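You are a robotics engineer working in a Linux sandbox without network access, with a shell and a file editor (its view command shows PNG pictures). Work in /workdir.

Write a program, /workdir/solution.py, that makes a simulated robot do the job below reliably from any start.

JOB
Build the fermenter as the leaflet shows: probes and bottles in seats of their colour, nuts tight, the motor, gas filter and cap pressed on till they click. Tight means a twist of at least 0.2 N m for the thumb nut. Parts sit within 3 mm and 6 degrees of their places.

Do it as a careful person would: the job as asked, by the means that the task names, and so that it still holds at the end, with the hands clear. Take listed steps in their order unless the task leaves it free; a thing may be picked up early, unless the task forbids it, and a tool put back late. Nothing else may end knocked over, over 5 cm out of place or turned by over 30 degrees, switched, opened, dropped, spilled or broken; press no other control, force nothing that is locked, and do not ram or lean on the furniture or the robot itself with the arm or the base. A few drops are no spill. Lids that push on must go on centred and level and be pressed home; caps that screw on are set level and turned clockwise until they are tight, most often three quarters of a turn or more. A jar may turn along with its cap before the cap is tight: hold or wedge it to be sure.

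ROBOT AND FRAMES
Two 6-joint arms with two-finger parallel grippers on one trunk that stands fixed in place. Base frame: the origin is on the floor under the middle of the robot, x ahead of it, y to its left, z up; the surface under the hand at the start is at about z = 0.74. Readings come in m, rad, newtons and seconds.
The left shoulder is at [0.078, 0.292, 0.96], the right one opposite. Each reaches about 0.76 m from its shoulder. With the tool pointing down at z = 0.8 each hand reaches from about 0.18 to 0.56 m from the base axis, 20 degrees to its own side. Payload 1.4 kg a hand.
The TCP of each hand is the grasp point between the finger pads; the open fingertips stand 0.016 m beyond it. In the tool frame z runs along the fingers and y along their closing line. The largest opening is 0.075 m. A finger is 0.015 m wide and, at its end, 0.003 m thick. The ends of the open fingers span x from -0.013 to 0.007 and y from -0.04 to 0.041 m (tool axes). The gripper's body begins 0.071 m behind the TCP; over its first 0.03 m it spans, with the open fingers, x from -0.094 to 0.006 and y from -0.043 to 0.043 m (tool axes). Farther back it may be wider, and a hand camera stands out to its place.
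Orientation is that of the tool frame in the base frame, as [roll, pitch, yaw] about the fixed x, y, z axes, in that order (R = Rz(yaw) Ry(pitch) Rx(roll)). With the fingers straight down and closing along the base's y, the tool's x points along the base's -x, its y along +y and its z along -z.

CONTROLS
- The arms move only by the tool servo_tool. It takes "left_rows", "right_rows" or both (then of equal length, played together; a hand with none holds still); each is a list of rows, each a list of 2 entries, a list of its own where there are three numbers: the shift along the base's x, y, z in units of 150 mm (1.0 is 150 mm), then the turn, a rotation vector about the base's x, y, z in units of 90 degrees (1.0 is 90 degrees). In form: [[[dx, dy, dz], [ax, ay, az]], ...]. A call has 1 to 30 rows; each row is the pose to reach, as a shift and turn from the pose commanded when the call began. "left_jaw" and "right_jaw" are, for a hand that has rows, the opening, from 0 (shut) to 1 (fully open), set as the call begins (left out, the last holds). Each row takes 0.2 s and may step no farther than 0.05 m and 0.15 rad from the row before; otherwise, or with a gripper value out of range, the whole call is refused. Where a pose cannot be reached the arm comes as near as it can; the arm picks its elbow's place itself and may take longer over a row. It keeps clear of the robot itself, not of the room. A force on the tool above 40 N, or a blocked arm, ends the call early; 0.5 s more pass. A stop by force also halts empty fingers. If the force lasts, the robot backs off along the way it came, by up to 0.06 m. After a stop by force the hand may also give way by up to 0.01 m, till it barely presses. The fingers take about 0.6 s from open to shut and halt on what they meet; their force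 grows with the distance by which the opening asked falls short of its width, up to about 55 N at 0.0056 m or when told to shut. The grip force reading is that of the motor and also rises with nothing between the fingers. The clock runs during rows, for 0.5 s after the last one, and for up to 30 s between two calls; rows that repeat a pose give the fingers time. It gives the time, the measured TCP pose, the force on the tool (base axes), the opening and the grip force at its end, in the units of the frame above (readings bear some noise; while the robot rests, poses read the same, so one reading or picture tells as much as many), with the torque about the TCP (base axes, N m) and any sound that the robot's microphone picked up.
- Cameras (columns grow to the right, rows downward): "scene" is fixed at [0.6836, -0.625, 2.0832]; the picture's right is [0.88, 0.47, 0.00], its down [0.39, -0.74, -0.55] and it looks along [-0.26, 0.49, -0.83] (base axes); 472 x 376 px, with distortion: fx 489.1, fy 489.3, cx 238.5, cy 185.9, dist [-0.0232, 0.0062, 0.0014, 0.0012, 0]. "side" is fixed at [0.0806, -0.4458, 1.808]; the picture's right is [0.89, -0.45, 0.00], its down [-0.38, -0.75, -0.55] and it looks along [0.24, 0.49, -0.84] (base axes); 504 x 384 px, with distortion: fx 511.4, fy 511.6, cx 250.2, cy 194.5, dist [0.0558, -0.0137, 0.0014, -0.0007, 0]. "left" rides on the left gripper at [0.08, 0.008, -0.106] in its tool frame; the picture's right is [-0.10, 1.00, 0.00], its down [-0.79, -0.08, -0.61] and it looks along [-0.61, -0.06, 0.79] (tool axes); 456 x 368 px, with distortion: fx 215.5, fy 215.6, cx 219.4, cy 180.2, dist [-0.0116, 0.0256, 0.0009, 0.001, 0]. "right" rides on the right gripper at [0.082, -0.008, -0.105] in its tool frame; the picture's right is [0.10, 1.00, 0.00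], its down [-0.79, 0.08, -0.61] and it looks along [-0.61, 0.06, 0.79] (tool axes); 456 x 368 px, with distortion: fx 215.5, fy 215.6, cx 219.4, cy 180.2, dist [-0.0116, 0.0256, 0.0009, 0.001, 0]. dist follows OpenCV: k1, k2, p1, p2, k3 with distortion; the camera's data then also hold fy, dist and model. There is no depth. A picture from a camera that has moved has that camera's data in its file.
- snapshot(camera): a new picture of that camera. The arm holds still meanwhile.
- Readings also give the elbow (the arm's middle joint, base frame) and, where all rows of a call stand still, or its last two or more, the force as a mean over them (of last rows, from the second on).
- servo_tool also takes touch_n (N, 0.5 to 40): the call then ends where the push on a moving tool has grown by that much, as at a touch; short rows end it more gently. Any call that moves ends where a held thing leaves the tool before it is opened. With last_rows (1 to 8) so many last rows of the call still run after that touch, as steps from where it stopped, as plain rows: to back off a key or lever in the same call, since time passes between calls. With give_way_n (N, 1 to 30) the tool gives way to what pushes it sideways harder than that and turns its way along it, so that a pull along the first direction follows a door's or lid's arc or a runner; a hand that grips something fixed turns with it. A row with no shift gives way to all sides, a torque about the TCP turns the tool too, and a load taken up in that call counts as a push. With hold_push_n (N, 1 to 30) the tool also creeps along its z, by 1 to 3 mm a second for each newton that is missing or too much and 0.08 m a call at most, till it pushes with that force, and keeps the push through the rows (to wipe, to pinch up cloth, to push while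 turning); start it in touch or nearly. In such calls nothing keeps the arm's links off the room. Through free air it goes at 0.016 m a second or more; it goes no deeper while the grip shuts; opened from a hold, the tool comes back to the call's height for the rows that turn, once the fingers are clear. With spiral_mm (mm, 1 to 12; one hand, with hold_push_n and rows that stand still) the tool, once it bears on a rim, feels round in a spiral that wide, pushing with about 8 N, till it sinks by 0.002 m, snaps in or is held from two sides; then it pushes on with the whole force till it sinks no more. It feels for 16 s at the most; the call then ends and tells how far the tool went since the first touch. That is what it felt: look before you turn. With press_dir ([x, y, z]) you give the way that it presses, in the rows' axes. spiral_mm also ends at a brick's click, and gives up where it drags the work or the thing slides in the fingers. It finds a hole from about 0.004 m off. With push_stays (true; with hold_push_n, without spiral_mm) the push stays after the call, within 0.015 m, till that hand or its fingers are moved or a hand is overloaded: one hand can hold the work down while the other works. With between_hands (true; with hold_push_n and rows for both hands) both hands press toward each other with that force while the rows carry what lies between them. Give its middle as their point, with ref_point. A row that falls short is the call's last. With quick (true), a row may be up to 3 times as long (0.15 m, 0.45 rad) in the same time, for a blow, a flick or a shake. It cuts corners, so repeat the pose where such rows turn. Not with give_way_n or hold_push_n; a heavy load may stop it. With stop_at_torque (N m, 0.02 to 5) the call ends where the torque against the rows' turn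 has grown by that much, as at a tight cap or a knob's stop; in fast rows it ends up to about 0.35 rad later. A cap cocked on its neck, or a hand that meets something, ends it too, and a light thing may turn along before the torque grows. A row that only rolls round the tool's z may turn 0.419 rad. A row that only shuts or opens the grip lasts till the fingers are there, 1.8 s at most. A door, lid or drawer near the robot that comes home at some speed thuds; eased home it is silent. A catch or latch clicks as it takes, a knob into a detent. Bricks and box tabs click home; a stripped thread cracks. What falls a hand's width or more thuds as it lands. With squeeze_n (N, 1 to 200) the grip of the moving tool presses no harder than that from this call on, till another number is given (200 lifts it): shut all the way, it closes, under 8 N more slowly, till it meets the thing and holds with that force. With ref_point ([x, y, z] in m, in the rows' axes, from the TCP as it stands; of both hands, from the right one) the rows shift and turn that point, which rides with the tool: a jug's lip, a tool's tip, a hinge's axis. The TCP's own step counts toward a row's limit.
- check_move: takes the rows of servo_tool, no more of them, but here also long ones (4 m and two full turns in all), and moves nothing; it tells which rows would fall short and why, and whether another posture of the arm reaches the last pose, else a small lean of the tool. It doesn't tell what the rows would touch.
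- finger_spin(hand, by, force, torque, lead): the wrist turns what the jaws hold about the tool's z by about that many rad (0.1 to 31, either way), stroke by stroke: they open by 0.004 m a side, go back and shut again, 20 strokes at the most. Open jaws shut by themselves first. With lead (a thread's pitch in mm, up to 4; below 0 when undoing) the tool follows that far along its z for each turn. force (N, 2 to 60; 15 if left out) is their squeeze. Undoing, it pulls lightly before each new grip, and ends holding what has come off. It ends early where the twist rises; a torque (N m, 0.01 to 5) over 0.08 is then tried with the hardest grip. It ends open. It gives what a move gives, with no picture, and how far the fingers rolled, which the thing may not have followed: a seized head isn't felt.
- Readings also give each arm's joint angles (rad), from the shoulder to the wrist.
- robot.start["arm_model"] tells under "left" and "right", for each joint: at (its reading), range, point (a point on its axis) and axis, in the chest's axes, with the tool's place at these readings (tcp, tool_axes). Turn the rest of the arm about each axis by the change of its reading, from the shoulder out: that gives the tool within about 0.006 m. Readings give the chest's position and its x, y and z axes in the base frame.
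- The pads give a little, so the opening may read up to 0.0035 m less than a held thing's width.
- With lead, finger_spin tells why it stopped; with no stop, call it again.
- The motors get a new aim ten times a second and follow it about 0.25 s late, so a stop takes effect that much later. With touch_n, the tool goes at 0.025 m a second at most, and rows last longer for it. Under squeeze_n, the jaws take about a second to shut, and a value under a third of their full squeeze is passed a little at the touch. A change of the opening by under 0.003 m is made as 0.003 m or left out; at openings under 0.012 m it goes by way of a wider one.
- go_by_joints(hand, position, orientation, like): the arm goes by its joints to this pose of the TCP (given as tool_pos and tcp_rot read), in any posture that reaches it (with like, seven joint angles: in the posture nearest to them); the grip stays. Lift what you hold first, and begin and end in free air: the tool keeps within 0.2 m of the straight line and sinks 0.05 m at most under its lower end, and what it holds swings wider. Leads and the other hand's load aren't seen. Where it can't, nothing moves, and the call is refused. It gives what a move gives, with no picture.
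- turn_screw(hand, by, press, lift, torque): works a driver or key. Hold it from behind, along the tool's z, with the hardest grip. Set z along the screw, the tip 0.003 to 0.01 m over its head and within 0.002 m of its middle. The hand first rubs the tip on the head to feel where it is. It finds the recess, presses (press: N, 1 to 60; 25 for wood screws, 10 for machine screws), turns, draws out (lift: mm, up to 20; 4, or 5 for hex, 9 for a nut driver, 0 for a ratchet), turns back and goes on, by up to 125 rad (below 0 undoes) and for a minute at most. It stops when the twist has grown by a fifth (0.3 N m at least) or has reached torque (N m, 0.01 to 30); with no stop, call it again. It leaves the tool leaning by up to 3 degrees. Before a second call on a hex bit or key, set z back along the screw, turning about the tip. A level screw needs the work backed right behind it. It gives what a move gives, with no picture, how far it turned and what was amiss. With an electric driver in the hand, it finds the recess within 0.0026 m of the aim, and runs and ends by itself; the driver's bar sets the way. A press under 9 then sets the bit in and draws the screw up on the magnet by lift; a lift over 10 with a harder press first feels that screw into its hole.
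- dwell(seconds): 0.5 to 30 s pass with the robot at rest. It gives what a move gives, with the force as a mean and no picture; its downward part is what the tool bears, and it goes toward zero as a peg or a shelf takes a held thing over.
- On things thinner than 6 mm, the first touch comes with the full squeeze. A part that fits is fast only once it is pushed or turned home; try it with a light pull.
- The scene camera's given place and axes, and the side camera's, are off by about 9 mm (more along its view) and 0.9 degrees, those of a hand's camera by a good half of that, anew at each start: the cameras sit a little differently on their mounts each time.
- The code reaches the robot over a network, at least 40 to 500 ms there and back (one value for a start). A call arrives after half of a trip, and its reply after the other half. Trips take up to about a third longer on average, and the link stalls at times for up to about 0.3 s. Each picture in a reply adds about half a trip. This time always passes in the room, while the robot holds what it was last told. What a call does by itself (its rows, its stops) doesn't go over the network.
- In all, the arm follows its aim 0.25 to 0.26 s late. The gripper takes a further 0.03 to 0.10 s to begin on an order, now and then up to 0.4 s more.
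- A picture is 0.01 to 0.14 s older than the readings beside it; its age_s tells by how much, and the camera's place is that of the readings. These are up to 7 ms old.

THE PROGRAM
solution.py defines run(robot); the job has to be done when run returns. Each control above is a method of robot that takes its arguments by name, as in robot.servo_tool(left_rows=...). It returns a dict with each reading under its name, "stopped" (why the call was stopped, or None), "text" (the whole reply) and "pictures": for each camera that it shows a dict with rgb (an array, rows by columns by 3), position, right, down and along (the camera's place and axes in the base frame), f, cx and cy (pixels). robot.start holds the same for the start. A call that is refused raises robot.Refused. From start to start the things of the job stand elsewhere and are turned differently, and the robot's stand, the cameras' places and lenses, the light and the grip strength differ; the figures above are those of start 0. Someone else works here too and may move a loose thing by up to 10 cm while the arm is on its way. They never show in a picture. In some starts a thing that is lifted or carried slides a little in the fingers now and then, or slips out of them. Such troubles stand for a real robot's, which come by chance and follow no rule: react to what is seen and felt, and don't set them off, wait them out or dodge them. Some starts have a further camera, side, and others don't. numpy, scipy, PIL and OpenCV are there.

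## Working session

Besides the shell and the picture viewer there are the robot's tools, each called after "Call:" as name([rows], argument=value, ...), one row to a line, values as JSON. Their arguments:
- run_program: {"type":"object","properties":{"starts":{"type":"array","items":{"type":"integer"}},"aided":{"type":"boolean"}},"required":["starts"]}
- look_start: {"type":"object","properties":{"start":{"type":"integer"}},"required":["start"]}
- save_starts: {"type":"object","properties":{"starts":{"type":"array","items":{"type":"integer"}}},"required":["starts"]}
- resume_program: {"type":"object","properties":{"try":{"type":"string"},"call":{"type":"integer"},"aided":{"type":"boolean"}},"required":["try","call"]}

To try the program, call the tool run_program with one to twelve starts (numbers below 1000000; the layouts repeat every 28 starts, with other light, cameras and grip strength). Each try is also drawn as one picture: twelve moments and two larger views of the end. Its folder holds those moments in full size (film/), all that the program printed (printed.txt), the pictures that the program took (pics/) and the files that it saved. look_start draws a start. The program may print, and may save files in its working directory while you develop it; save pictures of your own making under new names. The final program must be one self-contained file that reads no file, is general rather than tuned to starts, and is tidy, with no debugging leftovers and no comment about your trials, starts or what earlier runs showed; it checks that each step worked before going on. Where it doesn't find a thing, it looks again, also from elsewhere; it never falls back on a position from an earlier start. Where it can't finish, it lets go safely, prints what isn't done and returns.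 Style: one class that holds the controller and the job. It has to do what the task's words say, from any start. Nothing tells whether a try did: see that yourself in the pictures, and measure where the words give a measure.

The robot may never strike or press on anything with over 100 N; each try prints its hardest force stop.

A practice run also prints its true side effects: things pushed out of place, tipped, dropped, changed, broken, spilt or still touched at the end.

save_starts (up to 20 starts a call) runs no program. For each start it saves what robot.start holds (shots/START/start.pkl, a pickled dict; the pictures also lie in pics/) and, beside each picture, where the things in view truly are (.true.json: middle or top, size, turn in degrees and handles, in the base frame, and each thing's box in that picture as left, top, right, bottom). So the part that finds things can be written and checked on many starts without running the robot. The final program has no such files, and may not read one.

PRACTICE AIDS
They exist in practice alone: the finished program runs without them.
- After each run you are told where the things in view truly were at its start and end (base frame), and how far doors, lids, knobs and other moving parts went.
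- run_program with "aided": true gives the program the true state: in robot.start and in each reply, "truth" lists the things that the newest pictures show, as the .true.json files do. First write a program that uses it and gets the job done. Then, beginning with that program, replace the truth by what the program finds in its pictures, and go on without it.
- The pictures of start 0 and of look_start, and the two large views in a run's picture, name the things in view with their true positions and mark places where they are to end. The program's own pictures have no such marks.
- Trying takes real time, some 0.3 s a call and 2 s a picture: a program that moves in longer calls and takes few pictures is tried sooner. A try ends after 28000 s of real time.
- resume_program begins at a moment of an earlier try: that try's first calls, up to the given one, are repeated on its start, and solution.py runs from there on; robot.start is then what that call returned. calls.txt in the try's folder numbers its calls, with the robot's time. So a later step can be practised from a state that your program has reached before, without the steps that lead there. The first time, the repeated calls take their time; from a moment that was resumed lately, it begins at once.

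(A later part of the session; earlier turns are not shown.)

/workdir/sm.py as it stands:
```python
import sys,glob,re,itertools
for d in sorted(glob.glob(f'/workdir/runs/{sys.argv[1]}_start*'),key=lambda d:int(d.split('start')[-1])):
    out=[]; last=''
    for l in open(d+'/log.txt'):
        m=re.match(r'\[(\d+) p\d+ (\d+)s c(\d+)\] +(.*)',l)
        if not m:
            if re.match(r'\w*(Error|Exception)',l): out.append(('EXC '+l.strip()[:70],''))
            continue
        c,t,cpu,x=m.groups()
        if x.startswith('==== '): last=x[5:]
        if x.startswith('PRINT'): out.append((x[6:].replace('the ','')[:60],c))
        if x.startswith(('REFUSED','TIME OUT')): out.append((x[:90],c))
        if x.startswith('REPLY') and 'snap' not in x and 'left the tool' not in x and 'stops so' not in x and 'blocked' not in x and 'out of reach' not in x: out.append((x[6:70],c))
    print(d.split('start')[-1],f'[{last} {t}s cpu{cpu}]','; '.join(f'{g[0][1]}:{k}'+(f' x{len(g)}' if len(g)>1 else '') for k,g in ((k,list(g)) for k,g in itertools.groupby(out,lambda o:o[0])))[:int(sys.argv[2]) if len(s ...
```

```bash
cd /workdir && ls && cat cfg.py && wc -l src/*.py && python sm.py 026 200 | head -80
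```

```text
__pycache__
an2.py
an3.py
an4.py
armfit.py
b2.py
bundle.py
cfg.py
cl.py
coarse.py
coarse20.pkl
coarse27.pkl
coarse35.pkl
cr.py
dev.py
dev2.py
dp.py
e1.py
e2.py
e3.py
e4.py
e5.py
e6.py
e7.py
e8.py
ed.py
ex1.py
ex2.py
ex3.py
ex4.py
ex5.py
ex_base.py
fake.py
fit20.pkl
fit27.pkl
fit35.pkl
fitfinger.py
fk.sh
geo.py
hm.py
hm2.py
ih.py
jf.py
jm.py
kfit.py
kin.py
lay.py
leaf.py
lg.py
lv.sh
lw.sh
mk.sh
mounts.pkl
mv.py
o1.txt
off.py
old
ov.py
par.json
par0.json
pics
prog.py
ps.py
rc.py
resume.txt
runs
sg.py
sh.sh
sheet.py
shots
sl.py
sm.py
solution.py
src
st.py
st2.py
start0
sy.py
t.py
t1.py
t2.py
t3.py
t4.py
t5.py
t6.py
t7.pkl
t7.py
tab.py
tab2.py
tl.py
tools.py
v
STOP=19; TMAX=3800
DROPS={84:{4:.3,12:.2},89:{5:.2,13:.4},92:{7:.2,14:.3},94:{6:.3,17:.3},97:{1:.4,15:.3},98:{4:.2,11:.3},101:{9:.3,16:.3},104:{5:.4,18:.2},107:{10:.2,14:.6},108:{8:.4,12:.4},109:{6:.1,15:.5}}
def after(s): pass
def before(s): pass
@patch('bring')
def _(old,s,arm,berth,*a):
    D.drop=DROPS.get(D.start,{}).pop(s.parts.index(arm.held),None) if berth.home else None
    return old(s,arm,berth,*a)
D.drop=None
@patch('play')
def _(old,s,arm,aims,*a,**k):
    if D.drop is None or not arm.held: return old(s,arm,aims,*a,**k)
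    n=max(int(D.drop*(len(aims)-3)),1); D.drop=None; say('INJECT',arm.held.name,n,len(aims))
    old(s,arm,aims[:n]); old(s,arm,aims[n:n+3],arm.opening+.005); old(s,arm,[arm.aim]*5,0)
    raise RuntimeError('injected slip')
    21 src/a_head.py
   162 src/b_math.py
    29 src/c_paints.py
   490 src/d_vision.py
   249 src/e_parts.py
   179 src/f_state.py
   176 src/g_motion.py
   215 src/h_search.py
   622 src/i_job.py
  2143 total
84 [ALL DONE 1970s cpu358] 115:head: it is not where it was; 152:head: fingers met something; 193:[('heard', 'thud')]; 194:nut: injected slip; 208:nut: no arm can bring it to its place; 221:nut: no hand can get at it; 242:nut: 
89 [ALL DONE 1722s cpu220] 210:[('heard', 'thud')]; 211:nut: injected slip; 621:[('heard', 'thud, thud')]; 622:condenser: injected slip; 704:cap: it is not where it was; 839:The fermenter is built.
92 [ALL DONE 2077s cpu198] 447:stirrer: injected slip; 691:[('heard', 'thud')]; 692:cap: injected slip; 904:The fermenter is built.
94 [ALL DONE 1784s cpu185] 293:[('heard', 'thud')]; 294:nut: injected slip; 799:[('heard', 'thud')]; 800:alkali bottle: injected slip; 814:alkali bottle: no arm can bring it to its place; 921:The fermenter is built.
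97 [STEP 1 cage 1414s cpu459] 216:vessel: it does not sit in its place x2; 426:[('heard', 'thud')]; 427:cage: injected slip; 495:cage: it is nowhere to be seen x2; 566:GAVE UP cage
98 [ALL DONE 2286s cpu292] 187:[('heard', 'thud')]; 188:nut: injected slip; 383:nut: it would not go in x2; 470:nut: it is not where it was x4; 596:nut: it would not go in; 904:[('heard', 'thud, thud')]; 905:blue probe: injecte
101 [ALL DONE 3168s cpu472] 283:nut: stopped in row 6 (left hand): held thing left tool; com; 480:stirrer: fingers met something x8; 533:GAVE UP stirrer; 583:[('heard', 'thud')]; 583:green tube: injected slip; 752:condenser: it 
104 [ALL DONE 2070s cpu209] 217:nut: injected slip; 869:[('heard', 'thud')]; 870:vial: injected slip; 909:vial: stopped in row 6 (right hand): held thing left tool; c; 964:The fermenter is built.
107 [ALL DONE 3128s cpu772] 510:stirrer: what looked like it is something else; 584:stirrer: it is nowhere to be seen; 587:GAVE UP stirrer; 669:[('heard', 'thud, thud')] x2; 670:black tube: injected slip; 740:black tube: it is n
108 [ALL DONE 1570s cpu208] 278:nut: fingers met something; 284:nut: it is not where it was; 309:[('stopped', 'stopped in row 13 (right hand): the force on the t; 309:nut: stopped in row 13 (right hand): force on tool passed it;
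109 [ALL DONE 2460s cpu552] 224:nut: stopped in row 5 (right hand): held thing left tool; co; 225:[('heard', 'thud')] x2; 298:nut: it is nowhere to be seen x2; 375:GAVE UP nut; 389:[('heard', 'thud')]; 390:nut: injected slip; 46
110 [ALL DONE 1520s cpu110] 1:[('head pan, tilt', [0.068, 1.08])] x667; 808:The fermenter is built.
```

```bash
cd /workdir && cat src/i_job.py
```

```text
    # ------------------------------------------------------------ planning

    def named(self, name):
        return next(thing for thing in self.things if thing.name == name)

    def home_berth(self, thing):
        part = thing.part
        return make_berth(self.named(part.parent), pose(part.seat), part.gates, part.clear, home=True)

    def final_frame(self, thing):
        return self.final_frame(self.named(thing.part.parent)) @ pose(thing.part.seat) if thing.part else frame_of(thing)

    def rack_berths(self, thing):
        taken = [other.local[1, 3] for other in self.parts if other.known and other.parent is self.rack]
        holes = [hole * MM for hole in ([WIDE_HOLE] if thing.name == "stirrer" else RACK_HOLES)]
        gates = [(height, RACK_TOP * MM) for height, _ in thing.part.gates]
        return [make_berth(self.rack, pose((0, hole, RACK_TOP * MM - thing.part.hangs)), gates)
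                for hole in holes if all(abs(hole - y) > 20 * MM for y in taken)]

    def table_berths(self, thing, reliefs, attitude=np.eye(4)):
        """Free places on the table: some between the arms and some near the thing."""
        seats = self.random.uniform((-0.2, -0.6, 0), (0.2, 0.55, 0), (1500, 3))
        spots, radius = apply(frame_of(self.base), seats), length(apply(attitude, thing.shape.skin)[:, :2]).max()
        rim = np.array([(*polar(radius * share, angle), 0) for share in (0.5, 1) for angle in range(0, 360, 30)])
        free = heights_at(reliefs[..., -1], spots[:, None] + rim).max(1) < TABLE_Z + MM
        free &= spots[:, 0] - radius > 0.2
        shared = np.max([length(spots - arm.chain.points[0]) for arm in self.arms], 0)
        berths = []
        for distance, count in ((shared, 10), (length(spots - frame_of(thing)[:3, 3]), 6)):
            for _ in range(count):
                if free.any():
                    seat = seats[np.where(free, distance, np.inf).argmin()]
                    free &= length(seats - seat) > 0.04
                    berths.append(make_berth(self.base, pose(seat, UP * self.random.uniform(1.6, 4.7)) @ attitude))
        return berths

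    def handling_costs(self, arm, frames, holds, rise, opening, reliefs):
        """The cost of holding a part at a pose and above it, for each hold and each of some poses."""
        tools = (frames @ holds[:, None]).reshape(-1, 4, 4)
        costs = np.where((tools[:, 2, 2] < 0.05) & (abs(tools[:, 2, 1]) < 0.45), 0, np.inf)
        for lift in (rise, 0, rise / 2):
            left = np.flatnonzero(np.isfinite(costs))
            if len(left):
                here = self.awkwardness(arm, lifted(tools[left], lift), opening, reliefs)
                costs[left] = np.maximum(costs[left], here)
        return costs.reshape(len(holds), len(frames))

    def berthing_costs(self, arm, thing, berth, holds, reliefs, width=None):
        part = thing.part
        spins, drop = SPINS[:1] if berth.home and part.keyed else SPINS, part.drop * berth.home
        return self.handling_costs(arm, raised(frame_of(berth), drop) @ hinge(UP, spins), holds, berth.rise - drop,
                                   (width or part.width) + part.release, reliefs)

    def rise_from_rest(self, thing):
        """How far a thing has to be lifted to come clear of where it rests."""
        if thing.parent is self.rack:
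            return thing.part.hangs + 12 * MM
        home = self.home_berth(thing)
        if home.parent.known and length(self.place_in(home, thing)[:2]) < 10 * MM:
            return home.rise
        return 30 * MM

    def takings(self, thing, frame, rise, reliefs, waist=None, cramped=False):
        """For each arm and hold, the least cost of taking a thing at a pose, and the turn about it that does so.
        In a cramped place the fingers open less, and may come at a small thing aslant."""
        part = thing.part
        (holds, drawbacks), (pinch, width) = grips(part, is_upright(frame), waist), waist or (part.pinch, part.width)
        spins = np.arange(0, 360, 360 if part.keyed else 7.5 if cramped else 15)
        rolls = np.arange(-24, 25, 8) if cramped and thing.shape.reach < 30 * MM else [0]
        spins, rolls = np.transpose(list(itertools.product(spins, rolls)))
        turns = hinge(UP, spins * DEG) @ hinge((1, 0, 0), rolls * DEG, UP * pinch)
        opening = width + (min(part.spare, 9 * MM) if cramped else part.spare)
        costs = np.array([self.handling_costs(arm, frame @ turns, holds, rise, opening, reliefs) for arm in self.arms])
        costs += drawbacks[:, None] + np.square(rolls / 12) + 2 * cramped
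        costs += self.whim * (1 + np.cos(3 * spins * DEG + self.random.uniform(0, 2 * np.pi, (2, 1, 1))))
        return Record(holds=holds, costs=costs.min(2), cost=costs.min(initial=np.inf), turns=turns[costs.argmin(2)],
                      width=width, opening=opening)

    def takings_from_rest(self, thing, reliefs, waist=None):
        if any(arm.held is thing for arm in self.arms):
            costs = np.array([[0 if arm.held else np.inf] for arm in self.arms])
            return Record(holds=inverse(thing.local)[None], costs=costs, cost=0, turns=hinge(UP, np.zeros((2, 1))),
                          width=thing.width, opening=None)
        place = thing, frame_of(thing), self.rise_from_rest(thing), reliefs, waist
        roomy = self.takings(*place)
        return roomy.cost >= DETOUR_COST and cheapest([roomy, self.takings(*place, cramped=True)]) or roomy

    def best_move(self, thing, takings, berth, reliefs, *further):
        costs = takings.costs.copy()
        for (arm, cost), stop in itertools.product(zip(self.arms, costs), [berth, *further]):
            left = np.isfinite(cost)
            if left.any():
                cost[left] += self.berthing_costs(arm, thing, stop, takings.holds[left], reliefs, takings.width).min(1)
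        side, hold = np.unravel_index(costs.argmin(), costs.shape)
        return Record(cost=costs.min(), arm=self.arms[side], hold=takings.turns[side, hold] @ takings.holds[hold],
                      width=takings.width, opening=takings.opening, berth=berth)

    def plan(self, thing):
        """The arm, the hold and the berth for a thing's next move: home, or where it can be taken anew."""
        reliefs = self.reliefs(thing)
        takings = self.takings_from_rest(thing, reliefs)
        best = self.best_move(thing, takings, self.home_berth(thing), reliefs)
        best = self.plan_detour(thing, takings, reliefs, best)
        fallen = takings.opening and not is_upright(frame_of(thing)) and not thing.part.wall
        if fallen and (takings.cost > 2 * DETOUR_COST or best.cost == np.inf):
            others = [self.takings_from_rest(thing, reliefs, waist) for waist in waists(thing.shape)]
            for takings in sorted(others, key=lambda takings: takings.cost)[:2]:
                best = self.plan_detour(thing, takings, reliefs, best)
        return best

    def plan_detour(self, thing, takings, reliefs, best):
        """Betters a move, if it can, by one that leaves the thing in the rack or on the table, more upright."""
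        part, home, uprightness = thing.part, self.home_berth(thing), frame_of(thing)[2, 2]
        attitudes = [np.eye(4), *part.lies[:1], resting(thing.shape, -20), *part.lies[-1:]]
        least = takings.cost + DETOUR_COST + 2
        for attitude in attitudes[:1 + (uprightness < 0.9) + 2 * (uprightness < -0.5)]:
            if best.cost <= least:
                break
            stands = is_upright(attitude)
            holds = grips(part, stands)[0]
            onward = np.array([self.berthing_costs(arm, thing, home, holds, reliefs).min(1) for arm in self.arms])
            if not stands:
                detours = np.where(holds[:, 2, 2] < -0.5, 3, 6) - 3 * min(attitude[2, 2], 0)
                onward = np.minimum(onward, DETOUR_COST * detours)
            berths = self.rack_berths(thing) if part.hangs and stands else self.table_berths(thing, reliefs, attitude)
            for berth in berths:
                if best.cost < least + onward.min():
                    break
                move = self.best_move(thing, takings, berth, reliefs)
                if move.cost < best.cost:
                    anew = self.takings(thing, frame_of(berth), berth.rise, reliefs)
                    move.cost += DETOUR_COST + min((anew.costs + onward).min(), 15 * DETOUR_COST)
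                    best = cheapest([best, move])
        return best

    def plan_ahead(self, thing):
        """A move out of a place where the growing fermenter would keep the hands from a thing, if that pays."""
        later = self.reliefs(thing, self.parts[:self.parts.index(thing)])
        staying = self.takings_from_rest(thing, later).costs.min()
        if staying < 2 * DETOUR_COST:
            return None
        reliefs = self.reliefs(thing)
        takings = self.takings_from_rest(thing, reliefs)
        if not takings.costs.min() + DETOUR_COST < staying:
            return None
        moves = [self.best_move(thing, takings, berth, reliefs) for berth in self.table_berths(thing, reliefs)]
        for move in moves:
            move.cost += self.takings(thing, frame_of(move.berth), move.berth.rise, later).costs.min()
        return cheapest(move for move in moves if move.cost < staying)

    def plan_fishing(self, nut):
        """A move that sets the tip of a probe into the bore of a nut, and the berth to which it then draws the nut."""
        reliefs, frame, ends = self.reliefs(nut), frame_of(nut), []
        for distance, angle in itertools.product((0.05, 0.08, 0.12, 0.17), range(0, 360, 20)):
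            end = pose((*polar(distance, angle), 0)) @ frame
            if heights_at(reliefs[..., 4], np.linspace(frame, end, 20)[3:, :3, 3]).max() < TABLE_Z + MM:
                berth = make_berth(None, pose((*end[:2, 3], TABLE_Z + 6 * MM)))
                ends.append(Record(berth=berth, cost=self.takings(nut, end, RUNG, reliefs).costs.min() + 40 * distance))
        bore = make_berth(None, pose((*frame[:2, 3], TABLE_Z + 6 * MM)), [(0, TABLE_Z + nut.shape.height)])
        bore.parent, bore.local = nut, inverse(frame) @ bore.local
        moves = []
        for probe in (thing for thing in map(self.named, ("yellow probe", "black tube")) if thing.known):
            reliefs = self.reliefs(probe)
            takings = self.takings_from_rest(probe, reliefs)
            for end in sorted(ends, key=lambda end: end.cost)[:6]:
                move = self.best_move(probe, takings, bore, reliefs, end.berth)
                moves.append(Record(probe=probe, move=move, end=end.berth, cost=move.cost + end.cost))
        return cheapest(moves)

    # ------------------------------------------------------------ taking and putting

    def take(self, thing, move):
        arm, part, rise = move.arm, thing.part, self.rise_from_rest(thing)

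        def goal(lift=0.0):
            return lifted(frame_of(thing) @ move.hold, lift)

        def excess(tool):
            return apply(tool - goal(), PINCH)[2]

        def miss(tool):
            return apply(tool - goal(max(excess(tool), 0)), PINCH)[:2]

        over = self.height_over(thing, goal()) + 14 * MM
        self.travel(arm, goal(over + 22 * MM), move.opening)
        self.look(arm)
        require(not thing.missed, "it is not where it was")
        if move.opening < move.width + 10 * MM:
            self.slide(arm, goal(over + 3 * MM))
            self.look(arm)
            self.steer(arm, miss, 0.7 * MM)
        self.slide(arm, goal(), 7 * MM)
        if abs(excess(frame_of(arm.tool))) > 1.8 * MM:
            self.dip(arm, PINCH, excess(frame_of(arm.tool)))
        require(excess(frame_of(arm.tool)) < 6 * MM, "the fingers met something")
        self.steer(arm, miss, MM)
        if abs(excess(frame_of(arm.tool))) > 2.5 * MM:
            self.dip(arm, PINCH, excess(frame_of(arm.tool)))
        self.set_jaws(arm, 0, SQUEEZE)
        thing.width = move.width
        require(self.is_gripped(arm, thing) and arm.opening < move.width + 3 * MM, "the fingers missed it")
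        slip = pose(-PINCH) @ inverse(frame_of(arm.tool)) @ goal() @ pose(PINCH)
        pinch = pose(PINCH + slip[:3, 3] * (1, 0, 1), rotation_vector(slip) * (0, 1, 0))
        grip, rest = move.hold @ pose(PINCH), make_berth(thing.parent, thing.local)
        sway = doubt(0, (0, 60 * part.sways, 0), pose(UP * part.hangs / 2, grip[:3, :3]))
        self.attach(thing, arm.tool, pinch @ inverse(grip), doubt(0.7, (25, 8 if part.sways else 25, 25), grip) + sway)
        arm.held, thing.play = thing, doubt((3, 0.5, 3), (30, 90, 30), grip)
        self.lift(arm, rest, rise)

    def lift(self, arm, rest, rise):
        """Lifts what was just gripped, with its foot through the rack's hole or out from under the trunk if need
        be. If it catches, it is left where it rests."""
        thing, part = arm.held, arm.held.part
        outward = np.clip(0.18 - apply(frame_of(thing), thing.shape.skin)[:, 0].min(), 0, 0.06)
        clear, entry = pose((outward, 0, rise)) @ frame_of(arm.tool), part.hangs - part.foot - RACK_PLATE * MM
        exits = (self.enter(arm, rest, part.foot, entry, trial, -1) for trial in range(len(TRIALS)))
        if rest.parent is not self.rack or not part.foot or any(exits):
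            self.slide(arm, clear, 15 * MM, free=False)
        if clear[2, 3] - frame_of(arm.tool)[2, 3] > 16 * MM:
            self.lower(arm, rest, 0)
            self.let_go(arm, rest)
            raise RuntimeError("it catches on something")
        self.check_hold(arm)

    def height_over(self, thing, tool):
        return apply(frame_of(thing), thing.shape.skin)[:, 2].max() - apply(tool, PINCH)[2]

    def is_gripped(self, arm, thing):
        return arm.opening > max(thing.width - 5 * MM, MM)

    def check_hold(self, arm):
        """Sees that a thing is still held and how it sits in the fingers, even if it has slid or swung far."""
        thing = arm.held
        require(self.is_gripped(arm, thing), "it slipped out of the fingers")
        view = self.look(arm)
        if thing.missed:
            slips = self.random.normal(0, (8 * MM, MM, 8 * MM, 0.15, 0.6, 0.15), (80, 6)) * np.c_[0:1:80j]
            holds = [pose(PINCH + slip[:3], slip[3:]) @ pose(-PINCH) @ thing.local for slip in slips]
            others = self.scene(view, thing)
            fits = [fit_shape(view, thing.shape, frame_of(arm.tool) @ hold, thing.play, others) for hold in holds]
            scores = [fit.support * fit.evidence / (fit.evidence + 4) for fit in fits]
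            require(scores[0] > 0.17 or max(scores) > 0.45, "it does not show in the fingers as it should")
            if max(scores) > max(scores[0] + 0.2, 0.45):
                best = np.argmax(scores)
                self.attach(thing, arm.tool, holds[best] @ pose(*fits[best].move.reshape(2, 3)), thing.play / 4)
                self.observe(arm, view, thing)

    def put(self, arm, berth):
        self.bring(arm, berth)
        if berth.gates:
            self.check_hold(arm)
< truncated lines 253-320 >
...m, berth, lift):
        """Slides the held part down to a lift over a berth, in stages too short for the soft arm to press hard
        on anything. Returns whether the part kept up."""
        height, stage = self.place_in(berth, arm.held)[2], 14 * MM
        while height > lift:
            height, stage = height - stage if height - stage > lift + 5 * MM else lift, 28 * MM
            goal = self.tool_over(berth, arm.held, height)
            self.slide(arm, goal, 8 * MM, free=False)
            if length(apply(frame_of(arm.tool) - goal, PINCH)) > 9 * MM:
                return False
        return True

    def seat(self, arm, berth):
        """Takes the held part all the way down. Returns whether it got there, and clicked if it should."""
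        thing, part = arm.held, arm.held.part
        drop, loose, clicks = (part.drop, part.loose, part.clicks) if berth.home else (0, False, False)
        if not self.lower(arm, berth, drop or 5 * MM * loose):
            return False
        if loose:
            self.check_hold(arm)
            self.steer(arm, lambda tool: (tool @ thing.local - frame_of(berth))[:2, 3], 0.7 * MM)
            if drop:
                return True
            self.slide(arm, raised(frame_of(arm.tool), -self.place_in(berth, thing)[2]), 2 * MM, free=False)
        self.press(arm, FIRM_PUSH if clicks else LIGHT_PUSH if berth.gates else 1.5)
        allowance = min([6.5 * MM] + [0.42 * entry for _, entry in berth.gates])
        return self.clicked if clicks else self.place_in(berth, thing)[2] < allowance

    def press(self, arm, force):
        """Pushes the held part straight down, harder each time, up to a force or a click. The soft arm has to
        be aimed so far beyond the part that the robot may take it for blocked, which does no harm."""
        for push in np.linspace(0, force, int(force / 9) + 2)[1:]:
            if not self.clicked:
                ways = np.linalg.solve(joint_rates(arm.chain, arm.joints, PINCH).T, (0, 0, -1, 0, 0, 0))
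                aim = self.aims_for(arm, arm.joints, np.clip(ways, -1, 1), push)
                with contextlib.suppress(RuntimeError):
                    self.play(arm, [*np.linspace(arm.aim, aim, 4)[1:], aim])
        self.play(arm, [arm.joints])

    def let_go(self, arm, berth):
        thing, part = arm.held, arm.held.part
        fall = self.place_in(berth, thing)[2] if berth.home and part.drop else 0
        local = inverse(frame_of(berth.parent)) @ raised(frame_of(thing), -fall)
        if not berth.gates:
            local = pose((*local[:2, 3], berth.local[2, 3]), berth.local[:3, :3]) @ hinge(UP, berth.spin)
        self.set_jaws(arm, arm.opening + part.release)
        arm.held, thing.placed = None, berth.home
        thing.play = doubt(3, (30, 30, 30 * part.keyed), pose(UP * part.pinch))
        self.attach(thing, berth.parent, local, thing.play / 4)
        if berth.parent.part:
            self.covariance[berth.parent.slot, berth.parent.slot] += doubt((0.5, 0.5, 0.1), 1)
        self.slide(arm, lifted(frame_of(arm.tool), self.height_over(thing, frame_of(arm.tool)) + 35 * MM), free=False)
        self.look(arm)
        if not berth.home and (not thing.seen or local[2, 2] < -0.1):
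            self.lose(thing)

    def stow(self, arm):
        """Puts what a hand holds away, in the rack or else on the table."""
        thing, part, reliefs = arm.held, arm.held.part, self.reliefs()
        attitudes = [*part.lies, np.eye(4)] if part.hangs else [np.eye(4), *part.lies]
        choices = [self.rack_berths(thing)] if part.hangs and not thing.missed else []
        for berths in choices + [self.table_berths(thing, reliefs, attitude) for attitude in attitudes]:
            takings = self.takings_from_rest(thing, reliefs)
            move = cheapest(self.best_move(thing, takings, berth, reliefs) for berth in berths)
            with contextlib.suppress(RuntimeError):
                if move and self.is_gripped(arm, thing):
                    return self.put(arm, move.berth)
            require(arm.held, f"the hand met something over the {thing.name}")
        raise RuntimeError(f"there is no place for the {thing.name}")

    # ------------------------------------------------------------ the nuts

    def fish(self, nut):
        """Draws a nut that no hand can get at into the open, with the tip of a probe in its bore."""
        fishing = self.plan_fishing(nut)
        require(fishing, "no hand can get at it")
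        probe, arm, bore, end = fishing.probe, fishing.move.arm, fishing.move.berth, fishing.end
        self.take(probe, fishing.move)
        self.bring(arm, bore)
        self.check_hold(arm)
        self.thread(arm, bore, lambda: True)
        self.dip(arm, probe.local[:3, 3], self.place_in(bore, probe)[2])
        end.spin = SPINS[(self.spin_costs(arm, end) + 8 * abs(wrap(SPINS - bore.spin))).argmin()]
        self.slide(arm, self.tool_over(end, probe, 0), 6 * MM, free=False)
        drawn = pose((*self.place_in(bore, probe)[:2], 0)) @ frame_of(nut)
        self.attach(nut, self.base, inverse(frame_of(self.base)) @ drawn, doubt((3, 3, 0.3), 1))
        self.slide(arm, raised(frame_of(arm.tool), bore.rise), free=False)
        self.check_hold(arm)
        self.stow(arm)
        self.lose(nut)

    def plan_stroke(self, nut):
        """The arm, the hold and a long clockwise run of spins by which a nut can be turned."""
        holds, drawbacks = grips(nut.part, True)
        reliefs, strokes, counts = self.reliefs(nut), [], np.arange(1, 13)
        for arm in self.arms:
            for hold, drawback, costs in zip(holds, drawbacks,
                                             self.berthing_costs(arm, nut, self.home_berth(nut), holds, reliefs)):
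                for first, spin in enumerate(SPINS):
                    cost = np.maximum.accumulate(np.roll(costs, -first))[counts] + drawback / 2 + 60 / counts
                    sweep = SPINS[counts[cost.argmin()]]
                    strokes.append(Record(cost=cost.min() + arm.parked, arm=arm, hold=hold, middle=spin + sweep / 2,
                                          sweep=sweep))
        require(cheapest(strokes), "no arm can turn it")
        return cheapest(strokes)

    def turn(self, arm, tools, opening=None, **options):
        """Sets the fingers, if an opening is given, then sweeps quickly through some tool poses."""
        path = self.joints_for(arm, tools)
        aims = self.aims_for(arm, path, np.clip(np.gradient(path, axis=0) / 0.0008, -1, 1))
        pause = [self.aims_for(arm, arm.joints)] * (0 if opening is None else 2)
        self.play(arm, [*pause, *aims, aims[-1], aims[-1]], opening, quick=True, **options)

    def screw(self, nut, turns, pace, squeeze):
        """Turns a nut clockwise stroke by stroke, feeling its twist after each angle of pace. Returns whether it
        became tight: the twist, of which the wrist's friction makes up to 0.1 N m, is high or stays fairly high."""
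        stroke, berth = self.plan_stroke(nut), self.home_berth(nut)
        arm, opening = stroke.arm, nut.part.width + 12 * MM
        strokes = int(np.ceil(2 * np.pi * turns / stroke.sweep))
        first, last = stroke.middle + np.pi * turns / strokes * np.array([1, -1])

        def tools(start, end):
            spins = np.linspace(start, end, int(abs(end - start) / 0.36) + 2)
            return raised(frame_of(berth), self.place_in(berth, nut)[2]) @ hinge(UP, spins) @ stroke.hold

        self.travel(arm, raised(tools(first, last)[0], 30 * MM), opening)
        self.look(arm)
        self.slide(arm, tools(first, last)[0], 7 * MM)
        spin, twists, tight = first, [0], False
        while strokes and not tight:
            if spin == last:
                self.turn(arm, tools(last, first), opening, squeeze_n=200)
                spin = first
            end = spin - pace if spin - last > 1.4 * pace else last
            self.turn(arm, tools(spin, end), 0 if spin == first else None, squeeze_n=squeeze)
            nut.local = raised(nut.local, THREAD_PITCH * (end - spin) / (2 * np.pi))
            twists.append(arm.moment[2])
            tight = twists[-1] > TIGHT_TWIST or sum(twist > SLIPPING_TWIST for twist in twists[-8:]) > 5
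            spin, strokes = end, strokes - (end == last)
            pace = 0.18 if twists[-1] > 0.16 and pace < 1 else pace
        self.set_jaws(arm, opening)
        self.slide(arm, raised(frame_of(arm.tool), 30 * MM), free=False)
        self.covariance[nut.slot, nut.slot] += doubt((0.3, 0.3, 2), 5)
        self.look(arm)
        return tight

    def run_down(self, nut):
        """Runs a nut down till it nearly meets the head, which one tight nut alone would tip."""
        for _ in range(4):
            gap = self.place_in(self.home_berth(nut), nut)[2] + THREAD_LENGTH
            if gap < 2 * MM:
                return
            self.screw(nut, min(gap, THREAD_LENGTH) / THREAD_PITCH - 0.35, np.inf, 15)
        raise RuntimeError("it does not run down its thread")

    def tighten(self, nuts):
        """Tightens the nuts in turn, and once more since each eases the others."""
        for pace, nut in itertools.product((0.45, 0.18), nuts):
            require(self.screw(nut, 3, pace, SQUEEZE), "it does not get tight")

    # ------------------------------------------------------------ the job

    def lose(self, thing):
        self.attach(thing, self.base, inverse(frame_of(self.base)) @ frame_of(thing), 0)
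        thing.known = False

    def recover(self, thing, afresh):
        """Gets the hands clear after a mishap and sees whether a thing is still held, still in its place, or lost.
        One that is held oddly, or is to be taken afresh, is put down."""
        for arm in self.arms:
            if arm.held and not self.is_gripped(arm, arm.held):
                self.lose(arm.held)
                arm.held = None
            if not arm.parked and not arm.held:
                self.withdraw(arm, thing)
            if not arm.parked:
                self.look(arm)
                if thing.known and not thing.seen and not thing.placed and not arm.held:
                    self.lose(thing)
            if arm.held and (afresh or arm.held is not thing or thing.missed):
                self.stow(arm)

    def withdraw(self, arm, thing=None):
        """Opens a hand a little and lifts it off a thing."""
        self.set_jaws(arm, min(arm.opening + 5 * MM, FULL_OPENING))
        rungs = self.ladder(arm, frame_of(arm.tool), arm.opening, self.reliefs(thing))[0]
        self.glide(arm, rungs[:3], 20 * MM, free=False)

    def persist(self, thing, action):
        """Does something to a thing. Whenever it goes wrong, starts over from what the cameras show, a little
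        differently each time."""
        for attempt in range(ATTEMPTS):
            self.whim = max(attempt - 1, 0) / 2
            try:
                if attempt:
                    self.recover(thing, attempt % 2 == 0)
                return action(thing)
            except self.troubles as trouble:
                print(f"{thing.name}: {trouble}")
        raise RuntimeError(f"gave up on the {thing.name}")

    def carry(self, thing, move):
        if not move.arm.held:
            self.take(thing, move)
        self.put(move.arm, move.berth)

    def set_aside(self, thing):
        if not thing.known:
            self.search(thing)
        move = self.plan_ahead(thing)
        if move:
            self.carry(thing, move)
        for arm in self.arms:
            if arm.held:
                self.stow(arm)

    def sits_home(self, thing):
        place = inverse(frame_of(self.home_berth(thing))) @ frame_of(thing)
        return length(apply(place - np.eye(4), thing.shape.centre)) < 4.5 * MM and place[2, 2] > np.cos(5 * DEG)

    def check_seat(self, thing):
        """Sees whether a part that was felt to go home still sits there now that the fingers are off it."""
        view = None
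        for _ in range(3):
            if not thing.seen:
                view = self.inspect(thing, view)
        thing.placed = self.sits_home(thing) and not thing.missed
        if thing.missed:
            self.lose(thing)

    def bring_home(self, thing):
        for _ in range(6):
            if not thing.known:
                self.search(thing)
                thing.placed = self.sits_home(thing) and not thing.part.clicks
            if thing.placed:
                return
            move = self.plan(thing)
            if np.isfinite(move.cost):
                self.carry(thing, move)
            else:
                require(thing.name == "nut" and abs(frame_of(thing)[2, 2]) > 0.9, "no arm can bring it to its place")
                self.fish(thing)
            if thing.placed and not thing.part.clicks and not thing.part.drop:
                self.check_seat(thing)
        require(thing.placed, "it does not sit in its place")

    def fit(self, thing):
        self.bring_home(thing)
        if thing.name == "nut":
            self.run_down(thing)
            nuts = [other for other in self.parts if other.name == "nut"]
            if thing is nuts[-1]:
                self.tighten(nuts)
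        thing.done = True

    def prepare(self):
        for arm in self.arms:
            tool = frame_of(arm.tool)
            if tool[2, 3] < 0.98:
                self.slide(arm, raised(tool, 0.99 - tool[2, 3]), 25 * MM)
        for arm in self.arms:
            self.calibrate(arm)
        self.locate(self.rack)
        self.locate(self.leaflet)
        self.survey(self.things, frame_of(self.base)[:3, 3], (0.33, 0.62), 6, 20)

    def assemble(self):
        for thing in self.parts:
            if thing.name in ("vessel", "head") and not thing.done:
                for other in self.parts[self.parts.index(thing) + 1:]:
                    if other.known and other.parent is self.base:
                        self.persist(other, self.set_aside)
            self.persist(thing, self.fit)

    def retire(self):
        """Puts down whatever is still held and takes both hands clear."""
        for arm in sorted(self.arms, key=lambda arm: not arm.held):
            for _ in range(3):
                with contextlib.suppress(*self.troubles):
                    if arm.held and self.is_gripped(arm, arm.held):
                        self.stow(arm)
            with contextlib.suppress(*self.troubles):
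                if arm.held:
                    self.lose(arm.held)
                    arm.held = None
                if not arm.parked:
                    self.withdraw(arm)
                    self.park(arm)

    def build(self):
        try:
            self.prepare()
            self.assemble()
        except self.troubles as trouble:
            print(f"Stopped: {trouble}")
        self.retire()
        undone = [thing.name for thing in self.parts if not thing.done]
        print("Not done: " + ", ".join(undone) if undone else "The fermenter is built.")


def run(robot):
    Builder(robot).build()
```

```bash
cd /workdir && sed -n 248,325p src/i_job.py
```

```text
    def put(self, arm, berth):
        self.bring(arm, berth)
        if berth.gates:
            self.check_hold(arm)
            self.thread(arm, berth, lambda: self.seat(arm, berth))
        else:
            self.look(arm)
            self.seat(arm, berth)
        self.let_go(arm, berth)

    def spin_costs(self, arm, berth):
        """The cost of each spin at which the held part can be set into a berth, with some allowance for its hold."""
        holds = np.array([raised(inverse(arm.held.local), lift) for lift in (0, 3 * MM)])
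        costs = self.berthing_costs(arm, arm.held, berth, holds, self.reliefs()).min(0)
        require(np.isfinite(costs.min()), "it can't be put there as it is held")
        return costs

    def bring(self, arm, berth):
        berth.spin, self.clicked = SPINS[self.spin_costs(arm, berth).argmin()], False
        self.travel(arm, self.tool_over(berth, arm.held, berth.rise))

    def thread(self, arm, berth, finish):
        """Takes the held part through the gates of a berth, the last one again and again till a finish succeeds."""
        for gate in berth.gates:
            entries = (self.enter(arm, berth, *gate, trial) for trial in range(len(TRIALS)))
            require(any(entered and (gate is not berth.gates[-1] or finish()) for entered in entries),
                    "it would not go in")

    def tool_over(self, berth, thing, lift):
        return raised(frame_of(berth), lift) @ hinge(UP, berth.spin) @ inverse(thing.local)

    def place_in(self, berth, thing):
        return (frame_of(thing) - frame_of(berth))[:3, 3]

    def enter(self, arm, berth, height, entry, trial, way=1):
        """Tries to get the held part down (or up) through a narrow place. The wrist aims it, in later trials a
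        little aside or for the height at which it was felt to stop. Then the shoulder alone dips it, since the
        other joints stick exactly where they are."""
        thing = arm.held
        keyed, spot = berth.home and thing.part.keyed, apply(thing.local, UP * height)
        aside, contact = TRIALS[trial] * (1 + self.whim % 1.5), entry + way * berth.felt * (trial % 2)

        def miss(tool):
            place = inverse(frame_of(berth)) @ tool @ thing.local
            sweep = joint_rates(arm.chain, arm.joints, spot)[SHOULDER, :3] @ frame_of(berth)[:3, :3]
            landing = apply(place, UP * height) - sweep * (place[2, 3] - contact) / sweep[2]
            return np.r_[landing[:2] - aside, [0.08 * rotation_vector(place)[2]] * keyed]

        def gap():
            return way * (self.place_in(berth, thing)[2] - entry)

        if not 0 < gap() < 25 * MM or frame_of(thing)[2, 2] < np.cos(3.5 * DEG):
            self.slide(arm, self.tool_over(berth, thing, entry + way * 11 * MM), free=False)
        for tolerance in (2 * MM, 3.5 * MM):
            depth = way * (gap() - 5 * MM - max(berth.felt, 0))
            if abs(depth) > tolerance:
                self.dip(arm, spot, depth - 2.5 * MM * (depth < 0))
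        if way > 0 and trial % 3 < 2 - (trial > 2):
            self.steer(arm, miss, 1.2 * MM, WRIST[:2 + keyed])
            self.check_hold(arm)
        self.steer(arm, miss, thing.part.aim, WRIST[:2 + keyed])
        self.dip(arm, spot, way * (gap() + 7 * MM))
        berth.felt = np.clip(gap() + MM, -4 * MM, 4 * MM)
        return gap() < -2.5 * MM

    def dip(self, arm, spot, depth):
        """Lowers a point of the tool by the shoulder alone."""
        change = -depth / joint_rates(arm.chain, arm.joints, spot)[SHOULDER, 2] * np.eye(6)[SHOULDER]
        shares = np.r_[np.linspace(0, 1, int(abs(depth) / (4 * MM)) + 2)[1:], 1, 1]
        self.play(arm, self.aims_for(arm, arm.joints, np.sign(change)) + np.outer(shares, change))

    def lower(self, arm, berth, lift):
        """Slides the held part down to a lift over a berth, in stages too short for the soft arm to press hard
        on anything. Returns whether the part kept up."""
        height, stage = self.place_in(berth, arm.held)[2], 14 * MM
        while height > lift:
            height, stage = height - stage if height - stage > lift + 5 * MM else lift, 28 * MM
```

```bash
cd /workdir && python sg.py 026/97 0 "" 0 110 220 | head -50; cat sg.py
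```

```text
[44 p18] plan vessel left cost 0.3 [445.2 311.2 841.7] tilt 10 hd 0 0.024 home
[52 p20] hold moved [-0.3 -0.8 -0.2][2.2 6.9 18.] TRUE [68.3 265.6 80.] tilt 1 est [68.2 266.8 80.3]
[54 p21] hold moved [-0. -0. 0.][-0. -0.5 0.3] TRUE [-1.7 -2.3 207.] tilt 0 est [-2. -1.2 209.5]
[56 p21] dip [-2.4 -0.5 31.3] axis [12.5 -5.9] want 5.6 op 5.6 F [-0.9 1.1 -3.9]
[59 p22] hold moved [-0. -0. -0.][0.3 0.2 -0.2] TRUE [1.3 -1.3 97.] tilt 0 est [0.6 -0.4 98.7]
[61 p22] dip [-3.1 2.8 19.6] axis [24.4 -28.8] want 12.5 op 5.6 F [-1.7 0.9 -5.1]
[63 p23] hold moved [0. 0. 0.][-0.1 0.3 -0.1] TRUE [-0.7 -1.3 68.] tilt 0 est [-1.2 -0.1 72.1]
[68 p23] press (3.5,) False [-1.3 -0.9 3.4] axis [-3.9 -4.7] op 5.6 F [0.8 -0.6 1.8]
[71 p24] LET GO vessel True [-0.4 0.2 4.6] axis [-9.6 -8.3] TRUE [0.3 -1.3 67.] tilt 0 est [-0.9 -0.2 71.4]
[71 p24] plan vessel left cost 0.8 [325.7 101.7 859.9] tilt 10 hd -90 0.024 home
[79 p26] hold moved [-0.3 -0.9 0.3][-1.4 -0.6 23.4] TRUE [-0.7 -1.3 213.] tilt 0 est [-1.8 0.1 217.7]
[81 p27] hold moved [-0. 0. 0.1][0.1 -1.3 1.4] TRUE [0.3 -0.3 204.] tilt 1 est [-0. 0.7 208.4]
[83 p27] dip [0.5 1.4 31.2] axis [11.7 -6.6] want 5.1 op 5.9 F [-0.9 1.2 -3.8]
[86 p28] hold moved [-0. -0. -0.][1.4 -0.4 -0.] TRUE [2.3 -2.3 95.] tilt 1 est [1.3 -0.9 99.2]
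[88 p28] dip [-2.1 2. 19.8] axis [26.6 -14.2] want 12.9 op 5.9 F [-1.1 1.7 -5.2]
[90 p29] hold moved [-0. 0. 0.][0. -0.4 0.5] TRUE [1.3 -0.3 68.] tilt 1 est [0.5 1.1 72.2]
[99 p29] press (3.5,) False [-1. 1.2 3.] axis [6.2 -1.5] op 5.6 F [-1.4 -0.9 0.]
[102 p30] LET GO vessel True [0.9 1.6 4.5] axis [-11.5 -6.9] TRUE [1.3 -0.3 67.] tilt 0 est [0.2 1.2 71.3]
[102 p30] plan vessel left cost 0.8 [326.9 103.2 859.7] tilt 10 hd -90 0.024 home
[109 p32] hold moved [-0.3 -0.9 0.2][9.3 0.9 23.3] TRUE [-0.7 -0.3 212.] tilt 1 est [-1.5 0.6 216.8]
[111 p33] hold moved [0. 0. 0.1][0.2 -1.1 1.5] TRUE [1.3 -1.3 204.] tilt 1 est [0.2 -0.2 208.8]
[113 p33] dip [-1. 2. 30.8] axis [14.8 -8.2] want 4.9 op 4.6 F [-0.8 0.3 -3.6]
[116 p34] hold moved [-0. -0. -0.][1.7 -0. -0.3] TRUE [2.3 -3.3 94.] tilt 1 est [0.8 -1.3 98.7]
[119 p34] dip [-2.5 1.7 19.9] axis [26.9 -14.6] want 12.5 op 4.6 F [-1.4 1.2 -3.9]
[121 p35] hold moved [0. 0. 0.][0.3 0.2 0.1] TRUE [2.3 -1.3 68.] tilt 1 est [0.9 0.7 72.6]
[129 p35] press (3.5,) False [-1.2 0.3 3.7] axis [9.5 -2.1] op 4.3 F [-0.8 -1.5 -1.2]
[132 p36] LET GO vessel True [1.1 1.1 4.8] axis [-12.9 -8.6] TRUE [1.3 -1.3 67.] tilt 0 est [0.4 0.7 71.6]
[132 p36] plan vessel left cost 0.8 [327.1 102.5 859.9] tilt 10 hd -90 0.024 home
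[139 p38] hold moved [-0.3 -0.8 0.3][2.8 -4.3 28.1] TRUE [0.3 -1.3 211.] tilt 0 est [-1.3 -0.7 216.8]
[141 p39] hold moved [0. -0. 0.1][-1. -0.7 1.3] TRUE [0.3 -3.3 205.] tilt 1 est [0. -1. 210.8]
[143 p39] dip [-3. -0.8 30.5] axis [13.5 -5.2] want 3.7 op 5.9 F [-0.7 -0.8 -3.6]
[146 p40] hold moved [-0. 0. 0.1][-0.4 -0. 0.8] TRUE [3.3 -3.3 95.] tilt 0 est [3.4 -2. 97.9]
[149 p40] dip [-2. 2.3 19.6] axis [20.2 -26.5] want 11.1 op 5.9 F [-2.1 1.4 -3.2]
[151 p41] hold moved [0. 0. 0.][-0.3 0.1 0.4] TRUE [0.3 -2.3 68.] tilt 0 est [-0.5 -0.1 72.]
[154 p41] press (3.5,) False [-0.8 0.2 3.4] axis [-3.2 -7.4] op 5.9 F [0.4 -0.1 1.6]
[157 p42] LET GO vessel True [0.5 0.4 4.7] axis [-11.8 -7.6] TRUE [1.3 -2.3 67.] tilt 0 est [-0.1 -0. 71.5]
[157 p42] plan vessel left cost 0.8 [326.7 102. 859.9] tilt 10 hd -90 0.024 home
[165 p44] hold moved [-0.1 -0.8 0.6][-6.8 -6.7 18.6] TRUE [0.3 -1.3 212.] tilt 0 est [-1.1 -0.1 216.4]
[167 p45] hold moved [0. -0. 0.][-0.1 0.1 0.2] TRUE [2.3 -1.3 204.] tilt 1 est [0.9 0.1 209.3]
[169 p45] dip [-0.7 2.5 30.3] axis [12.8 -9.9] want 4.6 op 5.9 F [-1.9 1.1 -3.1]
[172 p46] hold moved [0. 0. 0.][0. 0.2 0.1] TRUE [2.3 -2.3 93.] tilt 1 est [0.9 -0.3 97.8]
[174 p46] dip [-2. 1.8 18.2] axis [27.6 -14.6] want 11.5 op 5.9 F [-2.1 0.8 -4.5]
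[176 p47] hold moved [0. 0. 0.1][-1.2 -0. 0.5] TRUE [1.3 -0.3 68.] tilt 1 est [0.6 1.7 72.1]
[185 p47] press (3.5,) False [-0.7 0.7 3.4] axis [6.9 -0.6] op 5.9 F [0.3 -0.4 -0.2]
[188 p48] LET GO vessel True [0.9 1.3 4.7] axis [-14. -8.1] TRUE [1.3 -0.3 67.] tilt 0 est [0.2 0.9 71.5]
[188 p48] plan vessel left cost 0.8 [326.9 102.5 859.8] tilt 10 hd -90 0.024 home
[196 p50] hold moved [-0.3 -1. 0.][0.7 -2.2 22.5] TRUE [-0.7 -0.3 212.] tilt 0 est [-2.3 1.2 217.6]
[198 p51] hold moved [-0. -0. 0.1][0.3 -0.8 1.3] TRUE [-0.7 -4.3 204.] tilt 1 est [-0.9 -1.4 210.]
[200 p51] dip [-2.5 0.9 29.5] axis [17.5 -12.9] want 4.2 op 4.6 F [-1.7 0.8 -3.4]
[202 p52] hold moved [-0. 0. 0.2][-0.2 -0.6 1.8] TRUE [2.3 -4.3 92.] tilt 1 est [1.9 -2.4 96.3]
import re,sys
# sg.py run/start step regex from to width
a=sys.argv; f=False;n=0
for l in open('runs/%s/log.txt'%a[1].replace('/','_start')):
    if '==== STEP' in l: f=f'STEP {a[2]} ' in l
    if f and re.search(a[3] or 'hold moved|plan|PRINT|LET GO|dip in|press',l):
        l=re.sub(r' \d+s c\d+| gates \[[^]]*\]| dq \[[^]]*\]| M \[[^]]*\]| z \[[^]]*\]| yaw \S+| in berth|0000+\d','',l); l=re.sub(' +',' ',l).replace('[ ','[').replace(' ]',']').strip()
        n+=1
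        if int(a[4])<=n<=int(a[5]): print(l[:int(a[6]) if len(a)>6 else 130])Exception ignored on flushing sys.stdout:
BrokenPipeError: [Errno 32] Broken pipe
```

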